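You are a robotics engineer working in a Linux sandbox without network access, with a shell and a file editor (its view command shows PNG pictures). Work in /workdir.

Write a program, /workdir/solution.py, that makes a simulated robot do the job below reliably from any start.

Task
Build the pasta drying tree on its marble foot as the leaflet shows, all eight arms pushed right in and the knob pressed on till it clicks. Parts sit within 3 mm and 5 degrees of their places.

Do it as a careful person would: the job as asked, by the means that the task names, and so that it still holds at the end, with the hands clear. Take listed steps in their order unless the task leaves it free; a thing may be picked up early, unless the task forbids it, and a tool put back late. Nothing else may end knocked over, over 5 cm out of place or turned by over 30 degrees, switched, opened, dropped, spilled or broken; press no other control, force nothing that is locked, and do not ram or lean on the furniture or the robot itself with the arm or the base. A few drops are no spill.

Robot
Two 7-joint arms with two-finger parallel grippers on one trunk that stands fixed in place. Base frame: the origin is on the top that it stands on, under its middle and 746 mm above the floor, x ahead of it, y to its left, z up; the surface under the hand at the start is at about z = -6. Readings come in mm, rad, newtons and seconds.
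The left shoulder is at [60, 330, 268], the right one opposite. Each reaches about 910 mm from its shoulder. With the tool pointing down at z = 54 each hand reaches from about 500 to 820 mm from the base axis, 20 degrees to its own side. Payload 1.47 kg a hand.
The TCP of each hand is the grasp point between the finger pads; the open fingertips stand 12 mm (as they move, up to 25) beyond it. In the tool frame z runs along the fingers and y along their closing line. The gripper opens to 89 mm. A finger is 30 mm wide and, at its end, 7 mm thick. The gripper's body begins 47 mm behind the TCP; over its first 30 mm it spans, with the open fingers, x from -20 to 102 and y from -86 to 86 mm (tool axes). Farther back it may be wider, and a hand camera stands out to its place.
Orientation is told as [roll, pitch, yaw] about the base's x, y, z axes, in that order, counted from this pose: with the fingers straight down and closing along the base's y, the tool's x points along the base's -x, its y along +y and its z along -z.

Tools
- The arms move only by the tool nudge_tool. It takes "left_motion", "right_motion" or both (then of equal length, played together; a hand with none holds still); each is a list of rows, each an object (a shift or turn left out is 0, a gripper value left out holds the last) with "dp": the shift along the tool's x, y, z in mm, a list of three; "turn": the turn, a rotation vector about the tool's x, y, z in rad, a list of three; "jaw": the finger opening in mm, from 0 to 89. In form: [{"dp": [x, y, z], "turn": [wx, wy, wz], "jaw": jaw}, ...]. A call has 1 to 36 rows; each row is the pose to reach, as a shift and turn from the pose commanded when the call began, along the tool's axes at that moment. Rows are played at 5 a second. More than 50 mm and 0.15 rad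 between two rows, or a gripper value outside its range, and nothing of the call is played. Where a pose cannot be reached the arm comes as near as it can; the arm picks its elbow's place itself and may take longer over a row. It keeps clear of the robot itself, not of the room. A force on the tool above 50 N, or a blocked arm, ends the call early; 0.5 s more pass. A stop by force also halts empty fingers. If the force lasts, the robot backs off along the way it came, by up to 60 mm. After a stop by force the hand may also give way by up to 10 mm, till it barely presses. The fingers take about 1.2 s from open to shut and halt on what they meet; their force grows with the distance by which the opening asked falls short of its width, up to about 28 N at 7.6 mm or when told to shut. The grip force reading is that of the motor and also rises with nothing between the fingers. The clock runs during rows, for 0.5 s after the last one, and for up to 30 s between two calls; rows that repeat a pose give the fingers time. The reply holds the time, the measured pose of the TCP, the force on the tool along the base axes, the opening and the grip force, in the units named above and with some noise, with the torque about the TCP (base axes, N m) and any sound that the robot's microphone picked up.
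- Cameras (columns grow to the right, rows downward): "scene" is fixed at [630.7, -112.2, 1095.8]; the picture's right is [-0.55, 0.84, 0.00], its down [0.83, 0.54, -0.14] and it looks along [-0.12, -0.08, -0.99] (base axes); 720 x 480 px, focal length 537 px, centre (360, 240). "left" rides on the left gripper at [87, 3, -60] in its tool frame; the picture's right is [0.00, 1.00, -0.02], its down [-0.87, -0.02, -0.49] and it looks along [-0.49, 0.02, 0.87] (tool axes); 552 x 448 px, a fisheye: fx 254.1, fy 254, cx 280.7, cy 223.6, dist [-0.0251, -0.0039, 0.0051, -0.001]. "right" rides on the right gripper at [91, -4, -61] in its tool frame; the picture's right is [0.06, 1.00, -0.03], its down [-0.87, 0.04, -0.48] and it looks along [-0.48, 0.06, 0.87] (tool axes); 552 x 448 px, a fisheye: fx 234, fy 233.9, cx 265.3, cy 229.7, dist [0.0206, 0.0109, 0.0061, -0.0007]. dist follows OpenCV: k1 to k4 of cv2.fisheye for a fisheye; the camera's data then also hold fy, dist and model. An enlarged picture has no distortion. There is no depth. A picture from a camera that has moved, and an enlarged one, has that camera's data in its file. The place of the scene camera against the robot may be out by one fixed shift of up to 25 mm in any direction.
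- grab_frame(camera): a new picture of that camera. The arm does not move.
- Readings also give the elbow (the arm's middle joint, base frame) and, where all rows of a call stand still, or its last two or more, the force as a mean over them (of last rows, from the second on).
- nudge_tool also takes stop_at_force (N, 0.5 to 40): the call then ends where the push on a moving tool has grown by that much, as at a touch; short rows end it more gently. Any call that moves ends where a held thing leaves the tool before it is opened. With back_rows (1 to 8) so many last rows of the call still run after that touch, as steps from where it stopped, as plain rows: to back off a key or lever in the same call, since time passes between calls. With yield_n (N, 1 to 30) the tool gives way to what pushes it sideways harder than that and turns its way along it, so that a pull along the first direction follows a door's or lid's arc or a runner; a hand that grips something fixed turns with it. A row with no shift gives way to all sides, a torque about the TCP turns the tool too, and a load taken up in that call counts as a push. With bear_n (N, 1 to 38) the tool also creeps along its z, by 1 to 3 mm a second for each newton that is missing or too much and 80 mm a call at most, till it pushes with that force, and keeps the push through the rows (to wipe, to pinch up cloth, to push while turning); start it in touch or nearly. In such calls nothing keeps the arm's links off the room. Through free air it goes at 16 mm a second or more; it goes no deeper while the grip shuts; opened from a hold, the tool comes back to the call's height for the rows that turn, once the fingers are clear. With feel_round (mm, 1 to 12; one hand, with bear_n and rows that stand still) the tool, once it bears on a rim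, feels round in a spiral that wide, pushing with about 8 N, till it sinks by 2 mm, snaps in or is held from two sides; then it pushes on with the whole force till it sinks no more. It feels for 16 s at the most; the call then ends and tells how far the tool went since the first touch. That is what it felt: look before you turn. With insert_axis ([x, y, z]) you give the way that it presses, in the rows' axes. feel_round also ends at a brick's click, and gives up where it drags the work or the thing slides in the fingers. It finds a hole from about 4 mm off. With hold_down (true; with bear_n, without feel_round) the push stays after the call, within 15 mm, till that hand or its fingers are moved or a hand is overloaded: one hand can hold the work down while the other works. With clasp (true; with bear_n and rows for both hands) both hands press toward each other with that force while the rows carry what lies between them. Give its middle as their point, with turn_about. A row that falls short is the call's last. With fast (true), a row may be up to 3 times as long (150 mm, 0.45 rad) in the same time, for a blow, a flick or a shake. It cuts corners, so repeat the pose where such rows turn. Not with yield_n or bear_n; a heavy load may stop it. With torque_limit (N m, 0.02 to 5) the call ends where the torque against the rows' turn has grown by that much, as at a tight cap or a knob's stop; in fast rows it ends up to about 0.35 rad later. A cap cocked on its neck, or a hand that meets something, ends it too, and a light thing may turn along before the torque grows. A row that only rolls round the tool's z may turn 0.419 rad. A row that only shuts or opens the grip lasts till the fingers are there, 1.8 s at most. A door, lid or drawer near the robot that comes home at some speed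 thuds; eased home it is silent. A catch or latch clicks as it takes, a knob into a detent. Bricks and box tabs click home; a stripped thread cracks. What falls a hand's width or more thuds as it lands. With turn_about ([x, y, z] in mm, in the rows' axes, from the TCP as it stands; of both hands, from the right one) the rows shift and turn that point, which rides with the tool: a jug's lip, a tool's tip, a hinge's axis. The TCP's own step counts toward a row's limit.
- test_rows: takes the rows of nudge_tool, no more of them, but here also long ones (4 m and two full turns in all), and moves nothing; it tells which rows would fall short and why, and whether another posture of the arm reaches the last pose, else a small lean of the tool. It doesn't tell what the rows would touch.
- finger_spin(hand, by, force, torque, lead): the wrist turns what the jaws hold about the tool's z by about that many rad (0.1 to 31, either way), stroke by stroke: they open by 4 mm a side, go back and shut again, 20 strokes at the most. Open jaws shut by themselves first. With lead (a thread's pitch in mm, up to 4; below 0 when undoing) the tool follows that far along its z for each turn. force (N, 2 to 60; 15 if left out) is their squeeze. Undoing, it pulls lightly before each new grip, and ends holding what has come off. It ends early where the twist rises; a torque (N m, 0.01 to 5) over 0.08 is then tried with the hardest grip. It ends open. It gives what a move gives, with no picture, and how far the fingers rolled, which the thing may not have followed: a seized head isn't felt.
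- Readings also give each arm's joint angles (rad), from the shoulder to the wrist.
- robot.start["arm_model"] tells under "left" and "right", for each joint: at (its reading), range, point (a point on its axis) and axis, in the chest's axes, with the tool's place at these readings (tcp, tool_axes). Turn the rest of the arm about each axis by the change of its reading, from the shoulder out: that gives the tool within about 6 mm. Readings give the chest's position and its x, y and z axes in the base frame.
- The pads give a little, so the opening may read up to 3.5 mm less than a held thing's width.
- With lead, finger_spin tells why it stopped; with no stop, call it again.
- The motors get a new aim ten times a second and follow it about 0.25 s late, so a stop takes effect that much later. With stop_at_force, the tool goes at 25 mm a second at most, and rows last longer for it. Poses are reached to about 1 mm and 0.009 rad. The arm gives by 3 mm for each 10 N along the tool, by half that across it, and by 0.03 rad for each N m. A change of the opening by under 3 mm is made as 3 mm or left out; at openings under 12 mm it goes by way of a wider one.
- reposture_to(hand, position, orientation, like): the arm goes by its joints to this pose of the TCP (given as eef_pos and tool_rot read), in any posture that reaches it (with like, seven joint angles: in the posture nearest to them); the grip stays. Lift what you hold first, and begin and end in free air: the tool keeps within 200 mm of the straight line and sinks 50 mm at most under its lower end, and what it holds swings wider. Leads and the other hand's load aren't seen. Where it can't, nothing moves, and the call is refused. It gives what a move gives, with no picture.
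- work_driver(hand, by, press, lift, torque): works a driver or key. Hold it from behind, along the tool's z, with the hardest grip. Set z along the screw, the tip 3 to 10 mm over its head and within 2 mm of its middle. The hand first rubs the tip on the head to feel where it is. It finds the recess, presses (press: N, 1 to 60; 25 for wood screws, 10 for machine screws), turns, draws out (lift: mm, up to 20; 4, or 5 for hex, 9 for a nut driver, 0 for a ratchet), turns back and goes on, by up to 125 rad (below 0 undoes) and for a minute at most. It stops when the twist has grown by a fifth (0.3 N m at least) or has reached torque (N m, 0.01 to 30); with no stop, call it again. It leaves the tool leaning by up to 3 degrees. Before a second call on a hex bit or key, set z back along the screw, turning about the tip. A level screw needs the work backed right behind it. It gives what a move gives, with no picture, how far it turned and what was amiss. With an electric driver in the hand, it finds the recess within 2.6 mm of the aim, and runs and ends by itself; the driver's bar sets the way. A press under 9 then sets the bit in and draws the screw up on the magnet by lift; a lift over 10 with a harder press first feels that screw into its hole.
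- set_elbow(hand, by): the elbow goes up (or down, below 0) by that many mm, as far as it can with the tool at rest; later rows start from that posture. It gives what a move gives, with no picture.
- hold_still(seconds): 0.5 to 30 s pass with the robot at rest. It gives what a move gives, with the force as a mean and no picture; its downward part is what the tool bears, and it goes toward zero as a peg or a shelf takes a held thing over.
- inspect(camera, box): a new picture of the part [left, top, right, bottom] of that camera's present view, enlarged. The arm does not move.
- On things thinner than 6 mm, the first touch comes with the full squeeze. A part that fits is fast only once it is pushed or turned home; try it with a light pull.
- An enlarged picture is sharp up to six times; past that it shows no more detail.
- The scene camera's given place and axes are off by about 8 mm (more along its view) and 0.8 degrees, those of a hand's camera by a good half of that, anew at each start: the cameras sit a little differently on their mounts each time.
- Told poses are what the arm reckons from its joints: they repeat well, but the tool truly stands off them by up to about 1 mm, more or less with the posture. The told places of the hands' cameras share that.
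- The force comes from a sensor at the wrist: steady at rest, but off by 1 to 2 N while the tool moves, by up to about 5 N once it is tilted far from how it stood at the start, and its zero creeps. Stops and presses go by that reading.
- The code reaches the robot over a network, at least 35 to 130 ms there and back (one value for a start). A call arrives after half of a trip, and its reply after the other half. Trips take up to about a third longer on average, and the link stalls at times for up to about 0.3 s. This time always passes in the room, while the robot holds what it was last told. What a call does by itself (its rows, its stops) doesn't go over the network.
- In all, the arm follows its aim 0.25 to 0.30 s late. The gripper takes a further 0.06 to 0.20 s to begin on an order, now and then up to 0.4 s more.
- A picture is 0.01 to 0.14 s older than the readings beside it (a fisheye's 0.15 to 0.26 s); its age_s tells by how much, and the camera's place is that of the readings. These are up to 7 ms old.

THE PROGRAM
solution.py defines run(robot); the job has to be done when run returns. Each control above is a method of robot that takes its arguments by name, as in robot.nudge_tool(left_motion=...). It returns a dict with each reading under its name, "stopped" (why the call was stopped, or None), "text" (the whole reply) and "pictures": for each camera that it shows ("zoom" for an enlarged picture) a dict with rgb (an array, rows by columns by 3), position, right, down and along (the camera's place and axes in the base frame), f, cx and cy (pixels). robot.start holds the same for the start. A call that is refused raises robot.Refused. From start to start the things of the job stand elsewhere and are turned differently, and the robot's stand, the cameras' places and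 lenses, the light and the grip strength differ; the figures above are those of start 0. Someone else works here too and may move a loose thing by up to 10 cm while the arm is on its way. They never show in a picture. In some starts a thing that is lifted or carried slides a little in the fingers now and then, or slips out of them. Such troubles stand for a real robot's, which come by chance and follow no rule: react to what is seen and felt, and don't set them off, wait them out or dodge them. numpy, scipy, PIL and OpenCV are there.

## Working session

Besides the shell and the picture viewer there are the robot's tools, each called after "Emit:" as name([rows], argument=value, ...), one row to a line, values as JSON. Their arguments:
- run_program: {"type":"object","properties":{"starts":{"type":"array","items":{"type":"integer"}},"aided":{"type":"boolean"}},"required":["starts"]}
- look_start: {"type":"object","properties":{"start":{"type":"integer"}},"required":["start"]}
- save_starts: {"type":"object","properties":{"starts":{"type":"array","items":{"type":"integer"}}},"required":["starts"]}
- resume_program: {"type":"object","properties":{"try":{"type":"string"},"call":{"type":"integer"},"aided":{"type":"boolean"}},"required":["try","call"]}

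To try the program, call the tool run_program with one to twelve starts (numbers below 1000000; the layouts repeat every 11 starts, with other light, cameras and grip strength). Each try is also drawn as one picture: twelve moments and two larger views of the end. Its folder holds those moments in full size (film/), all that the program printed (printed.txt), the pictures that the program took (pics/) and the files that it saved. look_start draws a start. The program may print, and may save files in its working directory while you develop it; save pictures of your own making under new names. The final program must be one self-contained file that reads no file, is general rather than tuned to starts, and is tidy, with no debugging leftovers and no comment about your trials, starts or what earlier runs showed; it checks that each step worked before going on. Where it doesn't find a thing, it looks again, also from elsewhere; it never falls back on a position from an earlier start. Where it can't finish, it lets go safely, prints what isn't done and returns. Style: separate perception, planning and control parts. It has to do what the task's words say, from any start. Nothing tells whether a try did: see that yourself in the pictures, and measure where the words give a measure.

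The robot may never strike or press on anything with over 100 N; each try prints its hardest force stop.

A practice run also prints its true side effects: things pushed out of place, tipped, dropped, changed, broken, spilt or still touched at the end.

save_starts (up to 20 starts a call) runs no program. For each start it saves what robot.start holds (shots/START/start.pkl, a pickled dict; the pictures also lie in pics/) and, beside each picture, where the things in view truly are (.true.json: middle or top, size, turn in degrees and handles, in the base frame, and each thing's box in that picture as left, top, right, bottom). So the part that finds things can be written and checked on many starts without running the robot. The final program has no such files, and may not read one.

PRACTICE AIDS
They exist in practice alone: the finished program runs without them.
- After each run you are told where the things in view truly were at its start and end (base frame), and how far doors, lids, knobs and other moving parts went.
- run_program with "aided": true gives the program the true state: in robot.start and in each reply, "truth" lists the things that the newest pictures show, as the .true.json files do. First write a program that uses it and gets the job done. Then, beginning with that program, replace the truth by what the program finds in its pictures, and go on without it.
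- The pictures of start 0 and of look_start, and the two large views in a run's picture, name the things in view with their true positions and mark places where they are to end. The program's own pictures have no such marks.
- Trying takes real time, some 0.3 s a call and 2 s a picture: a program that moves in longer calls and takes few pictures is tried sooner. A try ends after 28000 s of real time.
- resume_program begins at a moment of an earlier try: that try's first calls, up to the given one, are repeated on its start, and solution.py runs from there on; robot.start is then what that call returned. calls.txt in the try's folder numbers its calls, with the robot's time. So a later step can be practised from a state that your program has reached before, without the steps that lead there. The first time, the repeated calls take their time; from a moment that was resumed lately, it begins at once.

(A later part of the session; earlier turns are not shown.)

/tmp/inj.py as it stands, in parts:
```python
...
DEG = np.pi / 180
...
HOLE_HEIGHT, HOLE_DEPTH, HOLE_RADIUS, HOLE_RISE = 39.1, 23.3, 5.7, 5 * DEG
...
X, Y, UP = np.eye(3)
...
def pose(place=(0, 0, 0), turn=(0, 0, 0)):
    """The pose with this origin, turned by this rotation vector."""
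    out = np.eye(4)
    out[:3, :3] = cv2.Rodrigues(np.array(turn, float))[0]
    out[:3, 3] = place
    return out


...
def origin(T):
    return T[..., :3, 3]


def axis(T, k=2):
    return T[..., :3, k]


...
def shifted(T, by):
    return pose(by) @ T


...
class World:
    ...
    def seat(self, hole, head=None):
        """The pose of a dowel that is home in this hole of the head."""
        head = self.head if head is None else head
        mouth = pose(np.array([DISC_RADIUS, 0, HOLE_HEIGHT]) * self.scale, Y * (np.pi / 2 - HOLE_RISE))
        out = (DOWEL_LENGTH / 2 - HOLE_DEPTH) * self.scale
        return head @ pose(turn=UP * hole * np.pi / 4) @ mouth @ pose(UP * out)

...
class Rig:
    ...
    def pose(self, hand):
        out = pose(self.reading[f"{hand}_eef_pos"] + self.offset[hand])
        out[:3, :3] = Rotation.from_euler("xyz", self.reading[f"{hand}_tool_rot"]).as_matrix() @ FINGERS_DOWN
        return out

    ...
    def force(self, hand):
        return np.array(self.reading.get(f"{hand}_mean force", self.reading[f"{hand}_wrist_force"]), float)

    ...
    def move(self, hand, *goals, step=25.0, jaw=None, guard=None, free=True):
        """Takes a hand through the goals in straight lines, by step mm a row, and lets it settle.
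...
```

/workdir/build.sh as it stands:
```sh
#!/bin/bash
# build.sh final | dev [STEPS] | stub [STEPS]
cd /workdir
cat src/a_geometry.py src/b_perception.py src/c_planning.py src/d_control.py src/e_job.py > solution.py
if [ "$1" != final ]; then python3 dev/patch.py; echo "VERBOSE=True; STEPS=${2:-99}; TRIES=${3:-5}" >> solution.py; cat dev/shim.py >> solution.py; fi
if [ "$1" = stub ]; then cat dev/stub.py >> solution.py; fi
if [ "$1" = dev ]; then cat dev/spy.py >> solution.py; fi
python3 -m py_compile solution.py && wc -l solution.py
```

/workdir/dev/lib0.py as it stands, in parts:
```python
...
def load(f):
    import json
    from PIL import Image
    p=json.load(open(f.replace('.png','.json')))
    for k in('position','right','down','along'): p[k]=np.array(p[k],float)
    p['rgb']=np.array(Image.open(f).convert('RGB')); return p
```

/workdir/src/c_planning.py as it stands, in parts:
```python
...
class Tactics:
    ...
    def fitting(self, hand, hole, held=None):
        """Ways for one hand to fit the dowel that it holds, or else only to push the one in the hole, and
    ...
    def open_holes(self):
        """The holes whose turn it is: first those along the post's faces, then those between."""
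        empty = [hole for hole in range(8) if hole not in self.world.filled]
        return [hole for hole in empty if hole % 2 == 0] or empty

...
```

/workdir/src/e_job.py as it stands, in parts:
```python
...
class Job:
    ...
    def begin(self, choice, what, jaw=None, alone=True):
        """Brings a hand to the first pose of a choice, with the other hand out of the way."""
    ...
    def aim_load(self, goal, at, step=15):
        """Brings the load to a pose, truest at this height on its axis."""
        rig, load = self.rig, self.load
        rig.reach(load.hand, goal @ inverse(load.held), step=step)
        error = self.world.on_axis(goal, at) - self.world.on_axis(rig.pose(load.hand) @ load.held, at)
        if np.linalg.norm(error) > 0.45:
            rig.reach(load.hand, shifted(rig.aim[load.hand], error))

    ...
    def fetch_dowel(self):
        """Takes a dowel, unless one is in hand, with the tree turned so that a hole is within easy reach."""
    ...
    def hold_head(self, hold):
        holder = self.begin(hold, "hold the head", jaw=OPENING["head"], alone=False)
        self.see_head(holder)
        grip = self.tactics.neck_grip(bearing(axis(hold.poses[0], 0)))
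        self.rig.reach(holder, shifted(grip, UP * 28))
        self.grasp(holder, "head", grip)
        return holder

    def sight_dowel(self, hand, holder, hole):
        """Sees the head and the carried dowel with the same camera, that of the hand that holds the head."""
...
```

Emit:
save_starts(starts=[33,34,36,43])

```text
shots/33: start.pkl, pics/000_scene.true.json, pics/000_right.true.json, pics/000_left.true.json
shots/34: start.pkl, pics/000_scene.true.json, pics/000_right.true.json, pics/000_left.true.json
shots/36: start.pkl, pics/000_scene.true.json, pics/000_right.true.json, pics/000_left.true.json
shots/43: start.pkl, pics/000_scene.true.json, pics/000_right.true.json, pics/000_left.true.json
```

```bash
cd /workdir && cat > dev/x5.py <<'E'
def experiment(job):
    rig,world=job.rig,job.world
    job.fetch_dowel()
    ways=[job.tactics.fitting(job.load.hand,hole,job.load.held) for hole in job.tactics.open_holes()]
    fit,hold=max(ways,key=lambda p:p[0].mark); hole=fit.option
    hand=job.begin(fit,'x'); holder=job.hold_head(hold); job.sight_dowel(hand,holder,hole); seat=world.seat(hole)
    def truth():
        T=rig.robot.inspect(camera='scene',box=[0,0,719,479]).get('truth') or []
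        T=T+(rig.robot.grab_frame(camera=holder).get('truth') or [])
        return [(t['centre'],t['yaw'],t['tilt']) for t in T if t['name']=='dowel arm' and t['centre'][2]>100][:1]
    for roll in (0,12,18,24,30,37,45,52,60,30,0,-12,-18,-24,-30,-37,-45,-52,-60,-30,0):
        s=seat@pose(turn=UP*roll*DEG); ahead=s@pose(UP*(HOLE_DEPTH*world.scale+4))
        try: job.aim_load(ahead,-80)
        except Setback as e: print('ROLL',roll,e); continue
        before=rig.aim[hand]; idle=rig.force(hand); p0=origin(rig.pose(hand))-origin(rig.pose(holder)); o=[]
        for d in (9,3,2,2,3):
            rig.move(hand,shifted(rig.aim[hand],-d*axis(seat)),step=2,free=False)
            f=(rig.force(hand)-idle)@axis(seat); o.append('%.1fN@%.1f'%(f,(p0-origin(rig.pose(hand))+origin(rig.pose(holder)))@axis(seat)-4))
            if f>4: break
        t=truth()
        rig.move(hand,before,step=2,free=False)
        print('ROLL',roll,*o,t,'back %.1f'%((rig.force(hand)-idle)@axis(seat)))
E
python3 dev/mkresume.py 037_start33 6 dev/x5.py
```

```text
2368 solution.py
state at call 212
```

Emit:
resume_program(try="037_start33", call=212, aided=true)

```text
start 33: the program ran to its end; ended at 591 s after 197 calls; force stops 0; side effects: yd tree head is still touched; yd tree arm5 is still touched; picture: runs/039_start33/film.png
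truly, at the start (base frame, mm): marble foot middle [251.0, -212.0, 6.0], turned 47.0 degrees; square post middle [446.0, -97.0, 6.0], turned -110.0 degrees; round head middle [377.0, -333.0, 31.0], turned 96.0 degrees; dowel arm middle [644.0, -260.0, 11.0], turned -110.0 degrees; dowel arm middle [606.0, -247.0, 11.0], turned -110.0 degrees; dowel arm middle [568.0, -233.0, 11.0], turned -110.0 degrees; dowel arm middle [541.0, -230.0, 11.0], turned -110.0 degrees; dowel arm middle [304.0, -15.0, 11.0], turned -125.0 degrees; dowel arm middle [271.0, 8.0, 11.0], turned -125.0 degrees; dowel arm middle [238.0, 31.0, 11.0], turned -125.0 degrees; dowel arm middle [205.0, 55.0, 11.0], turned -125.0 degrees; green knob middle [125.0, -48.0, 8.0], turned -172.0 degrees; leaflet middle [333.0, -643.0, 129.0], turned 135.0 degrees; dowel rest middle [587.0, -240.0, 2.0], turned 160.0 degrees; dowel rest middle [255.0, 20.0, 2.0], turned 145.0 degrees
truly, at the end (base frame, mm): marble foot middle [353.0, -172.0, 6.0], turned 47.0 degrees; square post middle [355.0, -171.0, 86.0], turned -133.0 degrees; round head middle [355.0, -169.0, 191.0], turned 137.0 degrees; dowel arm middle [644.0, -260.0, 11.0], turned -110.0 degrees; dowel arm middle [606.0, -247.0, 11.0], turned -110.0 degrees; dowel arm middle [568.0, -233.0, 11.0], turned -110.0 degrees; dowel arm middle [541.0, -230.0, 11.0], turned -110.0 degrees; dowel arm middle [428.0, -89.0, 196.0], turned -132.0 degrees; dowel arm middle [271.0, 8.0, 11.0], turned -125.0 degrees; dowel arm middle [238.0, 31.0, 11.0], turned -125.0 degrees; dowel arm middle [205.0, 55.0, 11.0], turned -125.0 degrees; green knob middle [125.0, -48.0, 8.0], turned -172.0 degrees; dowel rest middle [255.0, 20.0, 2.0], turned 145.0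 degrees; dowel rest middle [587.0, -240.0, 2.0], turned 160.0 degrees
5  
   . 155 experiment nud l 585.7 [441.1 -75.2 216.6] F [ 1.3  1.7 -0.6] M [-0.14, 0.04, 0.04] o 10.5  
   . 156 experiment nud l 586.9 [440.9 -75.7 216.5] F [2.5 3.1 0.1] M [-0.12, 0.06, -0.01] o 10.5  
   . 157 experiment nud l 588.1 [440.5 -76.1 216.5] F [3.6 5.1 0.9] M [-0.11, 0.09, -0.04] o 10.5  
   . 158 experiment nud l 591.2 [443.4 -71.7 216.9] F [-4.6 -6.7 -1.1] M [-0.28, 0.16, 0.14] o 10.5  
ROLL 0 -0.1N@5.3 1.6N@6.8 3.5N@6.9 5.8N@6.9 [([426.0, -93.0, 196.0], -132.0, 4)] back -8.6
```

```bash
cd /workdir && grep -a "^ROLL" runs/039_start33/printed.txt
```

```text
ROLL 0 0.1N@5.2 1.8N@7.1 4.6N@7.3 [([426.0, -93.0, 196.0], -132.0, 5)] back -8.5
ROLL 12 2.4N@3.6 2.2N@7.5 3.7N@7.6 5.6N@7.6 [([425.0, -93.0, 196.0], -132.0, 12)] back -8.9
ROLL 18 1.9N@5.2 3.2N@7.2 5.3N@7.5 [([426.0, -93.0, 196.0], -132.0, 17)] back -7.2
ROLL 24 0.4N@4.9 1.1N@7.4 3.6N@7.4 5.7N@7.7 [([425.0, -94.0, 196.0], -132.0, 22)] back -8.9
ROLL 30 0.7N@4.9 0.3N@8.2 0.5N@9.9 0.4N@12.3 0.4N@15.1 [([420.0, -98.0, 195.0], -132.0, 28)] back -0.2
ROLL 37 -0.1N@4.1 0.1N@7.5 0.0N@9.6 0.1N@11.2 0.1N@14.6 [([421.0, -98.0, 195.0], -132.0, 31)] back -0.4
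ROLL 45 the left hand was held up (None)
ROLL 52 the left hand was held up (None)
ROLL 60 the left hand was held up (None)
ROLL 30 0.3N@4.9 1.0N@7.3 0.2N@9.5 0.3N@11.7 1.1N@14.4 [([421.0, -97.0, 194.0], -132.0, 29)] back -0.1
ROLL 0 0.1N@4.2 1.5N@6.1 3.4N@6.4 5.4N@6.4 [([426.0, -93.0, 195.0], -132.0, 4)] back -0.7
ROLL -12 0.2N@5.0 2.0N@6.2 4.6N@6.5 [([426.0, -93.0, 195.0], -132.0, 13)] back -7.3
ROLL -18 -0.1N@5.5 1.3N@7.2 4.2N@7.2 [([426.0, -94.0, 195.0], -132.0, 19)] back -8.1
ROLL -24 -0.1N@5.2 -0.1N@8.3 -0.1N@10.5 0.1N@11.8 0.2N@14.9 [([421.0, -98.0, 195.0], -132.0, 25)] back -0.4
ROLL -30 -0.2N@5.1 0.1N@8.3 0.0N@10.0 0.5N@12.2 0.3N@15.5 [([421.0, -98.0, 195.0], -132.0, 31)] back -0.0
ROLL -37 0.2N@5.0 0.0N@8.1 0.0N@10.2 0.7N@12.1 0.2N@15.2 [([421.0, -98.0, 194.0], -132.0, 38)] back -0.1
ROLL -45 0.1N@4.8 0.3N@8.6 0.2N@10.5 0.7N@12.6 0.2N@15.0 [([422.0, -98.0, 195.0], -133.0, 46)] back -0.2
ROLL -52 0.4N@5.0 0.5N@7.7 0.6N@9.8 0.5N@12.0 0.4N@15.0 [([422.0, -98.0, 195.0], -133.0, 53)] back 0.1
ROLL -60 -0.0N@5.5 0.4N@7.9 0.1N@10.2 0.7N@11.9 0.3N@15.4 [([421.0, -99.0, 195.0], -133.0, 60)] back -0.2
ROLL -30 0.1N@4.7 -0.1N@7.3 -0.2N@9.6 -0.1N@11.7 0.0N@14.4 [([421.0, -98.0, 195.0], -132.0, 31)] back -0.1
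ROLL 0 -0.1N@5.3 1.6N@6.8 3.5N@6.9 5.8N@6.9 [([426.0, -93.0, 196.0], -132.0, 4)] back -8.6
```

```bash
cd /workdir && cat > /tmp/t4.py <<'E'
import pickle,sys,numpy as np,glob
for run in sorted(glob.glob('runs/0[23][0-9]_*')):
    try: L=pickle.load(open(run+'/log.pkl','rb'))
    except Exception: continue
    out=[]
    for e in L:
        if e['f']=='rest':
            a,b=e['views']; p=e['part'][:3,3]
            tool=min((h[0] for h in a['hands']),key=lambda T:np.linalg.norm(T[:3,3]-p))
            def tl(v,dz):
                T=[t for t in v['truth'] or [] if t['name']=='dowel arm']
                return min(T,key=lambda t:np.linalg.norm(t['centre']-p-[0,0,dz]))['tilt'] if T else -1
            out.append([np.degrees(np.arcsin(tool[2,1])),tl(a,0),tl(b,24),-1,b['n']])
        if e['f']=='fit' and e['who']=='sight_dowel' and out:
            p=(e['tool']@e['part'])[:3,3]; T=[t for t in e['views'][0]['truth'] or [] if t['name']=='dowel arm']
            if T: out[-1][3]=min(T,key=lambda t:np.linalg.norm(t['centre']-p))['tilt']; out[-1][4]=e['views'][0]['n']
    o=['(h%.0f %d>%d>%d n%d)'%tuple(x) for x in out if abs(x[0])>3 or x[1]>1 or x[2]>3 or x[3]>6]
    if o: print(run[5:],len(out),*o)
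E
python3 /tmp/t4.py; ls runs/037_start43/pics | head -5
```

```text
000_left.json
000_left.png
000_right.json
000_right.png
000_scene.jsonTraceback (most recent call last):
  File "/tmp/t4.py", line 14, in <module>
    if e['f']=='fit' and e['who']=='sight_dowel' and out:
                         ~^^^^^^^
KeyError: 'who'
```

```bash
cd /workdir && sed -i "s/e\['who'\]/e.get('who')/" /tmp/t4.py; python3 /tmp/t4.py
```

```text
028_start10 8 (h0 0>0>8 n319)
028_start4 6 (h10 0>0>11 n345)
028_start7 7 (h0 7>7>7 n251) (h10 0>1>12 n436)
030_start10 9 (h0 0>1>7 n433) (h-10 0>5>-1 n618) (h-10 0>5>-1 n635)
030_start4 8 (h0 5>6>6 n616)
030_start5 2 (h0 0>0>7 n151)
030_start6 8 (h10 0>0>11 n599)
030_start7 8 (h-0 7>7>6 n333) (h18 7>7>22 n562)
030_start9 8 (h-0 6>1>6 n470)
032_start4 3 (h10 0>0>10 n184)
034_start4 4 (h10 0>0>10 n222) (h-18 0>2>22 n285)
036_start34 10 (h-0 0>7>-1 n202) (h-0 0>7>-1 n229) (h0 7>7>5 n653) (h10 7>8>14 n733)
036_start35 8 (h-10 0>1>9 n337) (h-26 6>7>31 n589)
036_start37 8 (h0 5>5>5 n499)
036_start40 9 (h0 7>7>5 n222) (h0 0>9>5 n391) (h10 0>1>10 n458) (h26 7>7>-1 n564) (h0 99>98>97 n605)
036_start42 8 (h-0 0>0>8 n383) (h0 5>4>5 n518)
036_start43 14 (h18 0>0>-1 n169) (h-0 0>0>7 n202) (h26 0>4>-1 n257) (h26 0>4>-1 n297) (h26 0>4>-1 n324) (h26 0>4>-1 n351) (h26 0>2>-1 n617) (h26 1>3>29 n664)
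037_start33 8 (h-10 0>0>11 n684)
037_start34 8 (h0 7>7>5 n525) (h-10 0>0>9 n594) (h10 7>7>9 n672)
037_start43 12 (h10 0>0>-1 n164) (h26 0>5>-1 n258) (h26 0>5>-1 n304) (h26 0>5>-1 n337) (h0 0>22>22 n445) (h-0 30>29>30 n500)
```

```bash
cd /workdir && grep -a "fit \(sight_dowel\|check_hold\) dowel" runs/037_start33/printed.txt | head -6 | cut -c1-100; ls runs/037_start33/pics | sed -n 100,130p | tr '\n' ' '; cat dev/logs.py | head -30
```

```text
  fit check_hold dowel n [228] mark 0.87 at [315.8   1.1  92.3] moved [-0.2  0.1  0.1] [0.2 0.  0.1]
  fit check_hold dowel n [237] mark 0.89 at [463.  -52.  202.1] moved [ 0.  0. -0.] [0. 0. 0.] err [
  fit sight_dowel dowel n [240] mark 0.84 at [439.8 -78.  198.8] moved [-0.5  0.4 -0.2] [-0.   0.2  
  fit check_hold dowel n [282] mark 0.87 at [259.4  -7.7  91.6] moved [ 0.   0.1 -0.8] [ 0.2 -0.1 -0
  fit check_hold dowel n [291] mark 0.86 at [232.8 -63.5 200.7] moved [ 0.1 -0.   1.2] [-0.  -0.2 -0
  fit sight_dowel dowel n [294] mark 0.93 at [256.5 -86.  198.3] moved [ 0.9 -0.1 -0.3] [ 0.1  0.2 -
220_zoom.png 227_zoom.json 227_zoom.png 229_zoom.json 229_zoom.png 240_zoom.json 240_zoom.png 241_zoom.json 241_zoom.png 249_zoom.json 249_zoom.png 255_zoom.json 255_zoom.png 257_zoom.json 257_zoom.png 260_zoom.json 260_zoom.png 264_zoom.json 264_zoom.png 266_zoom.json 266_zoom.png 271_zoom.json 271_zoom.png 276_zoom.json 276_zoom.png 277_zoom.json 277_zoom.png 279_zoom.json 279_zoom.png 313_zoom.json 313_zoom.png import pickle,glob,os,json,sys,numpy as np
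from PIL import Image
def picmap(run):
    ns=[int(l.split()[0]) for l in open(run+'/calls.txt') if 'inspect' in l or 'grab_frame' in l]
    fs=sorted([f for f in glob.glob(run+'/pics/*.png') if not os.path.basename(f).startswith('000')],key=lambda f:int(os.path.basename(f).split('_')[0]))
    return dict(zip(ns,fs))
def picture(f):
    p=json.load(open(f[:-4]+'.json')); p['rgb']=np.array(Image.open(f).convert('RGB')); p['file']=f; return p
def entries(run):
    m=picmap(run)
    for e in pickle.load(open(run+'/log.pkl','rb')):
        vs=[e['view']] if 'view' in e else sum(e['views'].values(),[]) if isinstance(e['views'],dict) else e['views']
        for v in vs: v['file']=m.get(v['n'])
        e['run']=run
        yield e
if __name__=='__main__':
    sys.path.insert(0,'/workdir'); from sheet import sheet
    fs=[]
    for a in sys.argv[3:]:
        if a.isdigit(): fs.append(m[int(a)])
        else: m=picmap('/workdir/runs/'+a)
    sheet(fs,'/workdir/pics/s.png',int(sys.argv[1]),int(sys.argv[2]))
```

```bash
cd /workdir && python3 dev/logs.py 2 700 037_start33 228 240 037_start43 500 445 && python3 -c "
from PIL import Image; print(Image.open('/workdir/pics/s.png').size)"
```

```text
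(1400, 1400)
```

View /workdir/pics/s.png

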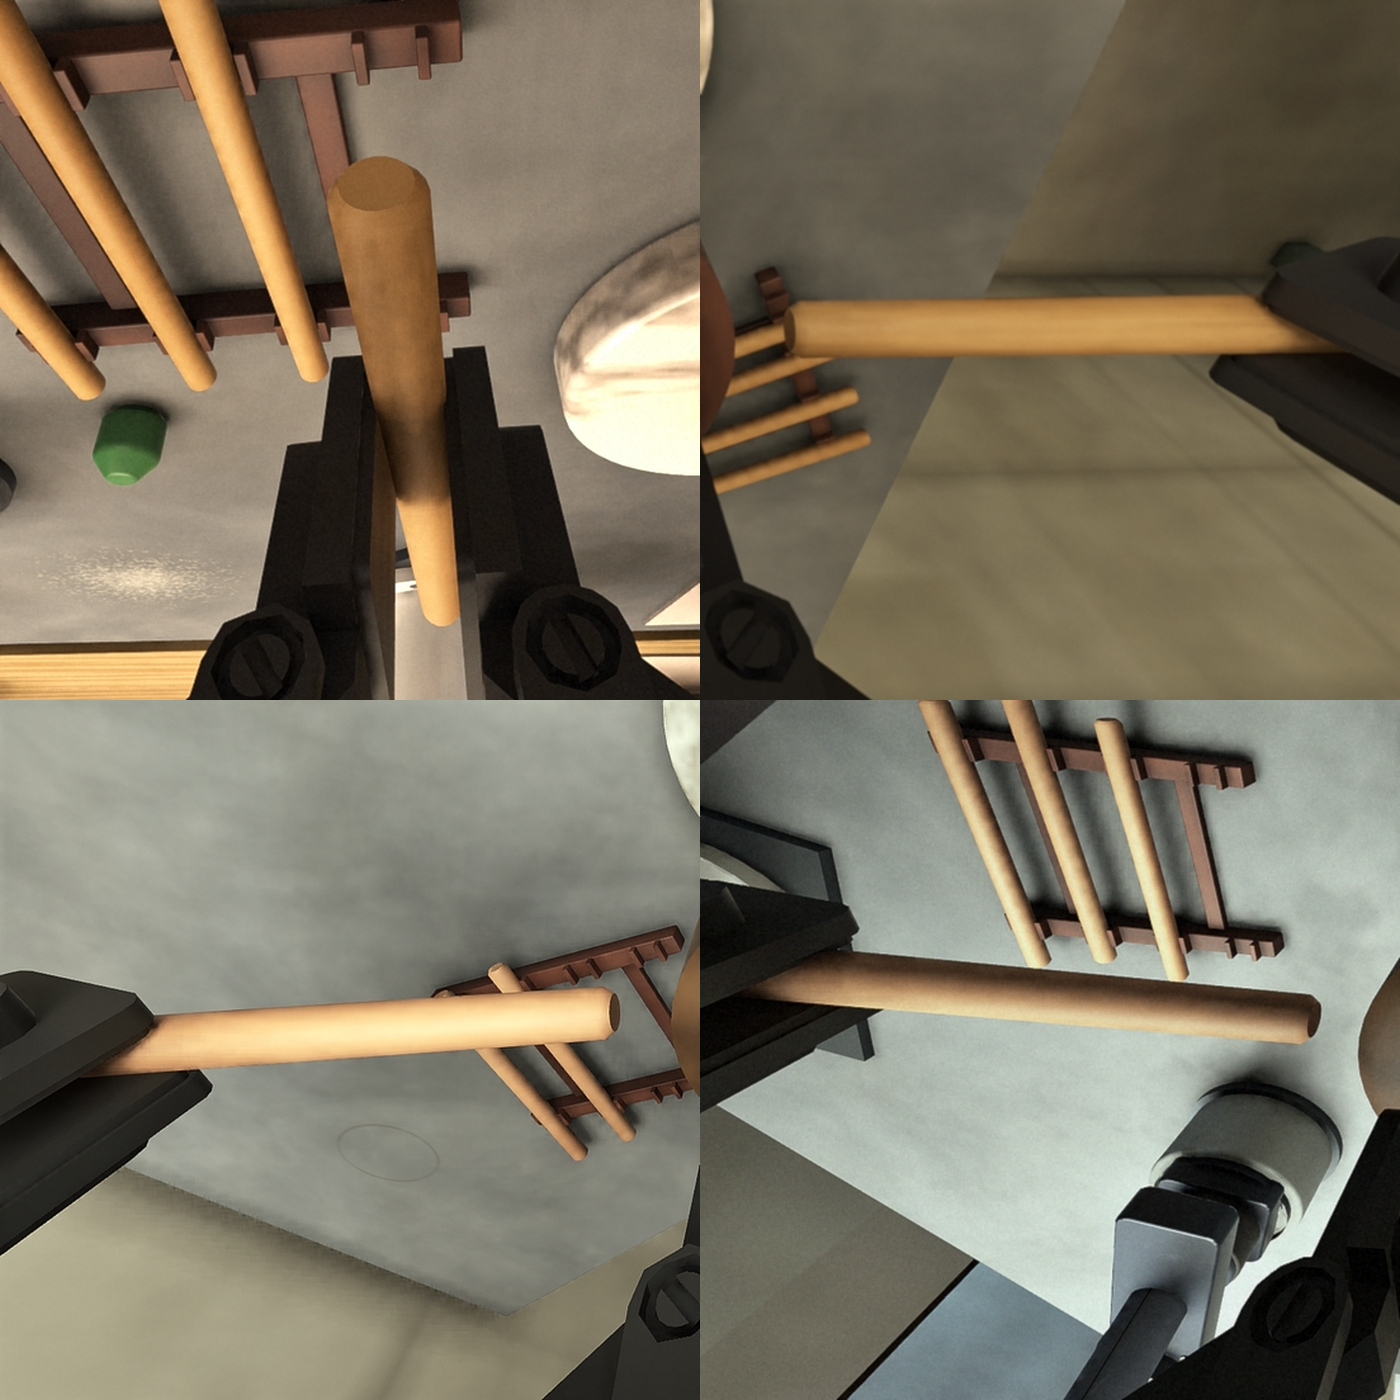

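```bash
cd /workdir && grep -a "unhook\|^lift\|^Setback\|^## arm\| grasp nud" runs/037_start43/printed.txt | awk '/## arm_1/,/## arm_3/' | grep -av " rep " | cut -c1-125 | sed 's/ nud//; s/   \. //; s/  */ /g' | head -110
```

```text
## arm_1 call 133 t 199.4 real 241
146 grasp l 224.1 [ 575.5 -171.8 38.5] F [-0.3 -0.1 0.4] M [0.07, -0.02, 0.01] o 18.1 ["stopped in row 7 (left h
147 grasp l 225.7 [ 575.9 -171.8 35. ] F [-0.7 0.1 0.9] M [0.05, -0.04, 0.01] o 18.1 ["stopped in row 5 (left h
Setback: the fingers met something above the dowel.
161 grasp r 257.8 [ 516. -198.1 30.6] F [-0.3 0.9 0.3] M [-0.11, -0.02, -0.01] o 17.7 
162 grasp r 259.7 [ 516.6 -198. 29.6] F [-0.2 0.7 0.6] M [-0.13, -0.03, -0.01] o 10.8 
lift [ 547.1 -185.1 12.2] [([570.0, -248.0, 3.0], 115.0, 0)] [([571.0, -248.0, 27.0], 115.0, 0)]
Setback: the rest came up with the dowel.
178 grasp r 291.3 [251.7 52.4 30.9] F [-0.3 0.1 0.3] M [0.02, -0.06, 0.01] o 18.4 
179 grasp r 293.0 [251.8 52.4 31. ] F [-0.2 0.1 0.5] M [0.0, -0.07, 0.01] o 10.4 
193 grasp l 316.4 [ 350.2 -126.3 231.9] F [-0.1 -0.4 0.1] M [0.05, -0.03, 0.0] o 50.0 
194 grasp l 318.2 [ 350.2 -126.2 231.9] F [-0.1 -0.3 0.2] M [0.06, -0.02, 0.0] o 28.9 
## arm_2 call 218 t 355.1 real 462
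224 grasp r 398.2 [ 329.3 -195.6 203.3] F [0.3 0.1 0.4] M [-0.02, 0.03, 0.01] o 56.0 
225 grasp r 400.6 [ 329.4 -195.6 203.3] F [0.2 0.1 0.4] M [-0.02, 0.01, 0.01] o 10.1 
240 grasp r 430.1 [ 531.6 -199.3 28.3] F [0.2 1.1 0.4] M [-0.2, 0.06, 0.0] o 18.1 
241 grasp r 431.7 [ 531.6 -199.2 28.5] F [0.2 1.4 0.7] M [-0.13, 0.0, -0.02] o 10.8 
242 unhook l 434.8 [429.7 356. 369.5] F [-0.3 -0.5 -0.1] M [0.08, -0.05, -0.01] o 0.0 
245 unhook l 440.7 [ 599.1 -132.9 165.1] F [-0.7 -0.5 -0.5] M [-0.01, -0.07, 0.07] o 0.0 
246 unhook l 444.0 [ 593.7 -204.9 65.8] F [-0.6 -0.5 -0.6] M [-0.05, -0.07, 0.07] o 0.0 
247 unhook l 448.1 [ 595. -205. 41.4] F [-0.9 -0.3 0.6] M [0.0, -0.06, 0.07] o 0.0 ["stopped in row 17 (left h
248 unhook l 449.9 [ 595. -205. 41.2] F [-2.4 2.3 7.3] M [0.01, 0.01, 0.01] o 0.0 
249 unhook r 452.6 [ 534.1 -199.5 36.4] F [ 3. -0.7 -3.6] M [-0.13, -0.23, -0.01] o 10.4 
250 unhook r 455.1 [ 531. -201.3 35.9] F [ 3.4 -2. -9.2] M [-0.36, 0.23, -0.13] o 10.8 
251 unhook r 456.7 [ 530.9 -201.6 38.3] F [ 4.1 -2. -10.7] M [-0.35, 0.25, -0.16] o 10.8 
252 unhook r 458.4 [ 530.6 -202.2 41.2] F [ 4.6 -2. -11.5] M [-0.42, 0.28, -0.18] o 10.8 
253 unhook r 460.1 [ 530.8 -202.8 43.2] F [ 4.4 -2.8 -12.5] M [-0.4, 0.31, -0.3] o 10.8 
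254 unhook r 461.7 [ 531. -202.9 45.4] F [ 5. -2.8 -13.4] M [-0.45, 0.35, -0.3] o 10.8 
255 unhook r 463.4 [ 531. -203.3 47.7] F [ 5.1 -3.8 -14.2] M [-0.5, 0.32, -0.34] o 10.8 
256 unhook l 467.2 [ 598. -132.7 164.7] F [-0.8 -0.5 -0.4] M [0.0, -0.07, 0.07] o 0.0 
lift [ 547.9 -185.3 11.5] [([571.0, -248.0, 3.0], 115.0, 0)] [([572.0, -247.0, 21.0], 117.0, 6)]
Setback: the rest came up with the dowel.
271 grasp r 525.3 [ 422.7 -126.3 203.6] F [0. 0.3 0.5] M [-0.06, 0.04, 0.01] o 55.7 
272 grasp r 527.4 [ 422.7 -126.3 203.6] F [0. 0.2 0.6] M [-0.04, 0.0, 0.02] o 10.1 
287 grasp r 555.3 [ 519.2 -201.2 27.9] F [0. 1.4 0.4] M [-0.23, 0.02, 0.02] o 18.1 
288 grasp r 557.2 [ 519.1 -201.2 27.8] F [0. 1.5 0.6] M [-0.28, 0.01, 0.05] o 10.4 
291 unhook l 562.6 [ 599.5 -132.2 164.5] F [-0.8 -0.5 -0.3] M [0.02, -0.09, 0.08] o 0.0 
292 unhook l 565.8 [ 594.3 -203.9 65.4] F [-0.7 -0.5 -0.6] M [0.0, -0.09, 0.1] o 0.0 
293 unhook l 569.8 [ 595.2 -204.3 42.2] F [-0.8 -0.1 0.4] M [0.02, -0.08, 0.07] o 0.0 ["stopped in row 17 (left 
294 unhook l 571.7 [ 594.2 -204.9 41.5] F [-3.4 1.8 6.9] M [0.0, 0.02, 0.02] o 0.0 
295 unhook r 574.6 [ 522.8 -201.7 37.5] F [ 3.8 -0.1 -3.5] M [-0.21, -0.18, 0.06] o 10.4 
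296 unhook r 577.0 [ 519.1 -203.9 36.2] F [ 4.1 -1.9 -9. ] M [-0.37, 0.33, -0.13] o 10.8 
297 unhook r 578.8 [ 519.2 -204.4 38.3] F [ 4.9 -1.8 -9.8] M [-0.39, 0.32, -0.15] o 10.8 
298 unhook r 580.4 [ 519.6 -204.5 40.8] F [ 5.5 -2.8 -11.1] M [-0.35, 0.35, -0.19] o 10.8 
299 unhook r 582.1 [ 519.3 -205.1 43.3] F [ 6.2 -2.7 -12.5] M [-0.39, 0.35, -0.2] o 10.8 
300 unhook r 583.8 [ 519.8 -204.9 45.2] F [ 6.2 -3.2 -13. ] M [-0.45, 0.4, -0.25] o 10.8 
301 unhook r 585.4 [ 519.5 -206. 48.3] F [ 7.1 -3.4 -14.5] M [-0.49, 0.41, -0.25] o 10.8 
302 unhook l 590.1 [ 598.3 -133.2 164.9] F [-0.8 -0.5 -0.5] M [0.01, -0.09, 0.09] o 0.0 
lift [ 548.1 -184.2 12.4] [([572.0, -246.0, 3.0], 116.0, 0)] [([573.0, -244.0, 19.0], 118.0, 6)]
Setback: the rest came up with the dowel.
320 grasp r 650.1 [ 521.6 -199.9 28.5] F [-0.1 1.2 0.6] M [-0.19, -0.01, 0.0] o 17.7 
321 grasp r 651.7 [ 521.6 -199.8 28.6] F [0. 1.4 0.9] M [-0.22, 0.0, 0.02] o 10.4 
324 unhook l 658.0 [ 598.9 -133.2 164.5] F [-0.9 -0.2 -0.3] M [-0.04, -0.1, 0.09] o 0.0 
325 unhook l 661.2 [ 594. -204.9 65.3] F [-0.9 -0.3 -0.5] M [-0.02, -0.08, 0.09] o 0.0 
326 unhook l 665.2 [ 594.4 -205.4 42.4] F [-1. -0.3 0.9] M [-0.03, -0.08, 0.09] o 0.0 ["stopped in row 17 (left
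327 unhook l 666.9 [ 594.6 -205.4 42.2] F [-3.3 1.2 7.5] M [-0.05, 0.01, 0.09] o 0.0 
328 unhook r 669.7 [ 524.3 -199.1 37.7] F [ 4.7 0.1 -3.5] M [-0.23, -0.18, 0.11] o 10.8 
329 unhook r 672.2 [ 521.2 -201. 36.4] F [ 3.7 -0.6 -8.8] M [-0.35, 0.25, -0.01] o 10.8 
330 unhook r 673.9 [ 521.5 -201.2 39.3] F [ 4.5 -1.3 -9.9] M [-0.39, 0.29, -0.06] o 10.8 
331 unhook r 675.5 [ 521.4 -201.7 41.5] F [ 5.2 -1.5 -11.1] M [-0.38, 0.29, -0.08] o 10.8 
332 unhook r 677.2 [ 521.4 -201.9 44.2] F [ 6. -2. -12.1] M [-0.44, 0.3, -0.13] o 10.8 
333 unhook r 678.9 [ 521.1 -202.4 46.8] F [ 6.5 -2.4 -13.1] M [-0.46, 0.33, -0.14] o 10.8 
334 unhook r 680.5 [ 521.5 -202.4 49. ] F [ 6.1 -3.1 -14.2] M [-0.45, 0.39, -0.19] o 10.8 
335 unhook l 684.4 [ 598.9 -132.3 165.2] F [-0.9 -0.2 -0.4] M [-0.03, -0.09, 0.07] o 0.0 
lift [ 549.8 -181.8 12.3] [([575.0, -244.0, 3.0], 116.0, 0)] [([575.0, -241.0, 20.0], 118.0, 5)]
Setback: the rest came up with the dowel.
350 grasp l 743.0 [ 419.8 -146.7 203.6] F [-0.3 0. -0.2] M [-0.01, -0.09, -0.02] o 55.7 
351 grasp l 745.2 [ 419.8 -146.7 203.6] F [-0.3 0.1 -0.1] M [0.02, -0.1, -0.03] o 10.1 
365 grasp l 768.3 [ 521.7 -189. 27.2] F [-0.4 -0.1 -0.1] M [0.03, -0.1, -0.02] o 17.7 
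366 grasp l 770.0 [ 521.7 -188.9 27.2] F [-0.4 -0.2 -0.1] M [0.03, -0.08, -0.01] o 10.4 
367 unhook r 772.0 [ 429.5 -356.3 369.8] F [0.2 0.5 0.7] M [-0.07, 0.02, 0.01] o 0.0 
370 unhook r 776.5 [ 628.7 -260.1 184.5] F [-0.1 1. 0.8] M [-0.18, -0.07, 0.07] o 0.0 
371 unhook r 779.8 [ 588.6 -226.5 65.7] F [-0. 0.9 0.6] M [-0.16, -0.06, 0.06] o 0.0 
372 unhook r 783.8 [ 589.5 -227.6 40.5] F [0.3 0.2 1. ] M [-0.16, -0.07, 0.06] o 0.0 ["stopped in row 17 (right h
373 unhook r 785.7 [ 590.3 -228.7 40.1] F [-1.5 -2.7 10.2] M [-0.1, -0.05, 0.07] o 0.0 
374 unhook l 788.5 [ 524.5 -187.5 36.1] F [ 0.6 2.3 -2.6] M [0.14, -0.31, 0.09] o 10.4 
375 unhook l 791.0 [ 521.1 -187.4 34.8] F [-0.4 3. -9.9] M [-0.07, 0.28, 0.07] o 10.4 
376 unhook l 792.6 [ 521.9 -187.2 38.6] F [ 0.1 2.8 -11.1] M [-0.07, 0.24, 0.17] o 10.4 
377 unhook l 794.4 [ 521.9 -187. 41. ] F [ 1.2 1.8 -11.9] M [-0.08, 0.26, 0.22] o 10.4 
378 unhook l 796.0 [ 522. -186.8 43.7] F [ 1.9 1.7 -13.1] M [-0.14, 0.27, 0.2] o 10.4 
379 unhook l 797.7 [ 522.3 -186.7 45.6] F [ 2. 2.2 -14.2] M [-0.14, 0.34, 0.18] o 10.4 
380 unhook l 799.4 [ 522.1 -186.8 52.5] F [ 2. 1.7 -14. ] M [-0.09, -0.17, -0.03] o 11.2 
381 unhook r 800.1 [ 587.5 -226.1 44.8] F [0. 1.1 0.9] M [-0.18, -0.05, 0.08] o 0.0 ['stopped in row 2 (left han
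Setback: the dowel slipped out of the fingers.
409 grasp l 870.7 [ 516.2 -189.9 26.5] F [-0.2 -0.2 -0. ] M [0.03, -0.06, 0.0] o 18.1 
410 grasp l 872.4 [ 516.2 -189.9 26.6] F [-0.3 -0.2 0.1] M [0.04, -0.07, -0.03] o 10.4 
411 unhook r 875.3 [ 429.7 -356.2 370.2] F [0.2 0.4 0.3] M [-0.06, 0.04, 0.0] o 0.0 
414 unhook r 881.4 [ 632.9 -216.9 178.8] F [-0.3 0.7 0.5] M [-0.1, -0.04, 0.04] o 0.0 
415 unhook r 884.6 [ 596.6 -179.2 59.8] F [-0. 1. 0.] M [-0.08, 0.02, 0.07] o 0.0 
416 unhook r 888.2 [ 597.6 -179.2 37.6] F [0.3 0.7 0.6] M [-0.11, -0.03, 0.04] o 0.0 ["stopped in row 15 (right h
417 unhook r 889.9 [ 598.3 -181. 32.1] F [ 1.8 -0.9 3. ] M [-0.2, -0.04, 0.05] o 0.0 
418 unhook l 892.8 [ 518.5 -188.9 36.8] F [-2.2 1.8 0.1] M [0.1, -0.09, 0.14] o 10.4 
419 unhook l 895.2 [ 516.7 -188.4 37.2] F [-1.6 1.9 -5.8] M [-0.08, 0.32, 0.22] o 10.4 
420 unhook l 896.9 [ 517.4 -190.2 44.2] F [-0.8 2.5 -2.5] M [0.05, 0.01, 0.2] o 10.8 
421 unhook l 898.6 [ 517.2 -189.3 45.1] F [-0.8 2.5 -3.5] M [-0.01, 0.15, 0.18] o 10.4 
422 unhook l 900.2 [ 517.2 -189.1 46.8] F [ 0.2 2. -5.6] M [-0.05, 0.28, 0.13] o 10.4 
423 unhook l 901.9 [ 517.3 -188.7 48.6] F [ 0.6 2.2 -6.4] M [-0.07, 0.34, 0.14] o 10.4 
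424 unhook l 903.5 [ 517.3 -188.5 52. ] F [ 0.2 2.4 -6.2] M [-0.07, 0.3, 0.14] o 10.4 
425 unhook r 907.4 [ 632. -217.2 178.1] F [-0.3 0.7 0.3] M [-0.12, -0.01, 0.06] o 0.0 
lift [ 546.1 -178.3 10.1] [([574.0, -240.0, 3.0], 120.0, 0)] [([570.0, -235.0, 3.0], 119.0, 0)]
440 grasp r 935.8 [ 348.9 -123.8 232.2] F [0.5 0.3 0.2] M [-0.05, 0.04, 0.0] o 50.4 
441 grasp r 937.6 [ 348.9 -123.8 232.2] F [0.4 0.4 0.3] M [-0.04, 0.04, 0.0] o 28.9 
## arm_3 call 467 t 976.4 real 1633
```

```bash
cd /workdir && for r in 037_start34 036_start34 036_start42; do echo $r; grep -a "unhook\|^lift\|^Setback\|^## arm\| grasp nud" runs/$r/printed.txt | grep -av " rep " | grep -a -B1 "unhook\|^lift" | grep -av "o 0.0\|^--" | cut -c1-115 | sed 's/ nud//; s/   \. //; s/  */ /g' | head -22; done; grep -a "fit locate dowel" runs/037_start43/printed.txt | head -2 | cut -c1-60;  grep -a "fit locate dowel" runs/037_start34/printed.txt | head -1 | cut -c1-60
```

```text
037_start34
170 grasp l 251.1 [214.8 -7.2 28.4] F [0.3 0.1 0.4] M [-0.06, 0.03, -0.04] o 10.3 
178 unhook l 270.4 [212.5 -7.7 29.5] F [-3.4 1.1 -0.2] M [-0.06, 0.06, 0.46] o 10.8 
179 unhook l 273.5 [214.4 -4.1 37.6] F [-0.6 3.2 -6.4] M [0.16, -0.11, 0.21] o 10.8 
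180 unhook l 275.1 [214.3 -4.2 40.1] F [-0.3 4.2 -7.2] M [0.19, -0.05, 0.14] o 10.8 
181 unhook l 276.7 [214.3 -3.9 43.3] F [-0.1 4.3 -7.6] M [0.2, -0.01, 0.14] o 10.8 
182 unhook l 278.3 [214.3 -7.7 49.9] F [ 0. -0.3 -0.7] M [0.05, -0.01, 0.0] o 10.3 
lift [236.7 21.1 9.6] [([180.0, 57.0, 0.0], 150.0, 0)] [([179.0, 60.0, 0.0], 148.0, 0)]
036_start34
191 grasp l 285.7 [221.2 0.3 26.8] F [ 0. -0.3 -0.1] M [0.0, -0.02, -0.01] o 10.3 
198 unhook l 301.7 [220.2 -1.2 28.5] F [-0.3 1.8 -2.8] M [-0.13, 0.15, 0.0] o 10.3 
199 unhook l 304.5 [221.2 1.5 37.2] F [ 0.5 2.4 -7.7] M [-0.12, 0.09, -0.23] o 10.3 
lift [237.6 21.9 7.9] [([180.0, 57.0, 0.0], 150.0, 0)] [([180.0, 56.0, 20.0], 151.0, 7)]
219 grasp l 379.3 [220.2 0. 28.1] F [ 0.4 -0.4 -0. ] M [0.02, 0.02, 0.02] o 10.3 
225 unhook l 394.8 [218.8 -1.3 30.5] F [-0.1 0.6 -2. ] M [-0.13, 0.08, 0.0] o 10.3 
226 unhook l 397.6 [219.7 0.6 39.2] F [-0.6 1.9 -5.7] M [0.0, -0.05, -0.09] o 10.3 
lift [236.7 21.4 8.7] [([180.0, 57.0, 0.0], 151.0, 0)] [([180.0, 57.0, 20.0], 150.0, 7)]
246 grasp l 479.9 [215. -5.8 27.4] F [ 0.2 -0.3 -0.2] M [0.04, -0.03, -0.03] o 10.3 
252 unhook l 495.8 [213.3 -8.3 29.4] F [-0.3 -1.1 1.8] M [-0.01, 0.06, 0.19] o 10.3 
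253 unhook l 498.8 [214.5 -6.6 40.2] F [ 0.1 -0.2 -0.5] M [0.03, -0.03, -0.01] o 10.3 
lift [236.6 21.9 8.4] [([180.0, 58.0, 0.0], 150.0, 0)] [([182.0, 58.0, 0.0], 148.0, 0)]
036_start42
  fit locate dowel n [141, 143] mark 0.73 at [ 545.7 -183.9 
  fit locate dowel n [156, 158] mark 0.90 at [ 547.1 -185.1 
  fit locate dowel n [164, 166] mark 0.82 at [236.7  21.1   
```

```bash
cd /workdir && python3 dev/logs.py 2 600 037_start43 143 158 037_start34 164 166
```

```text
(no output)
```

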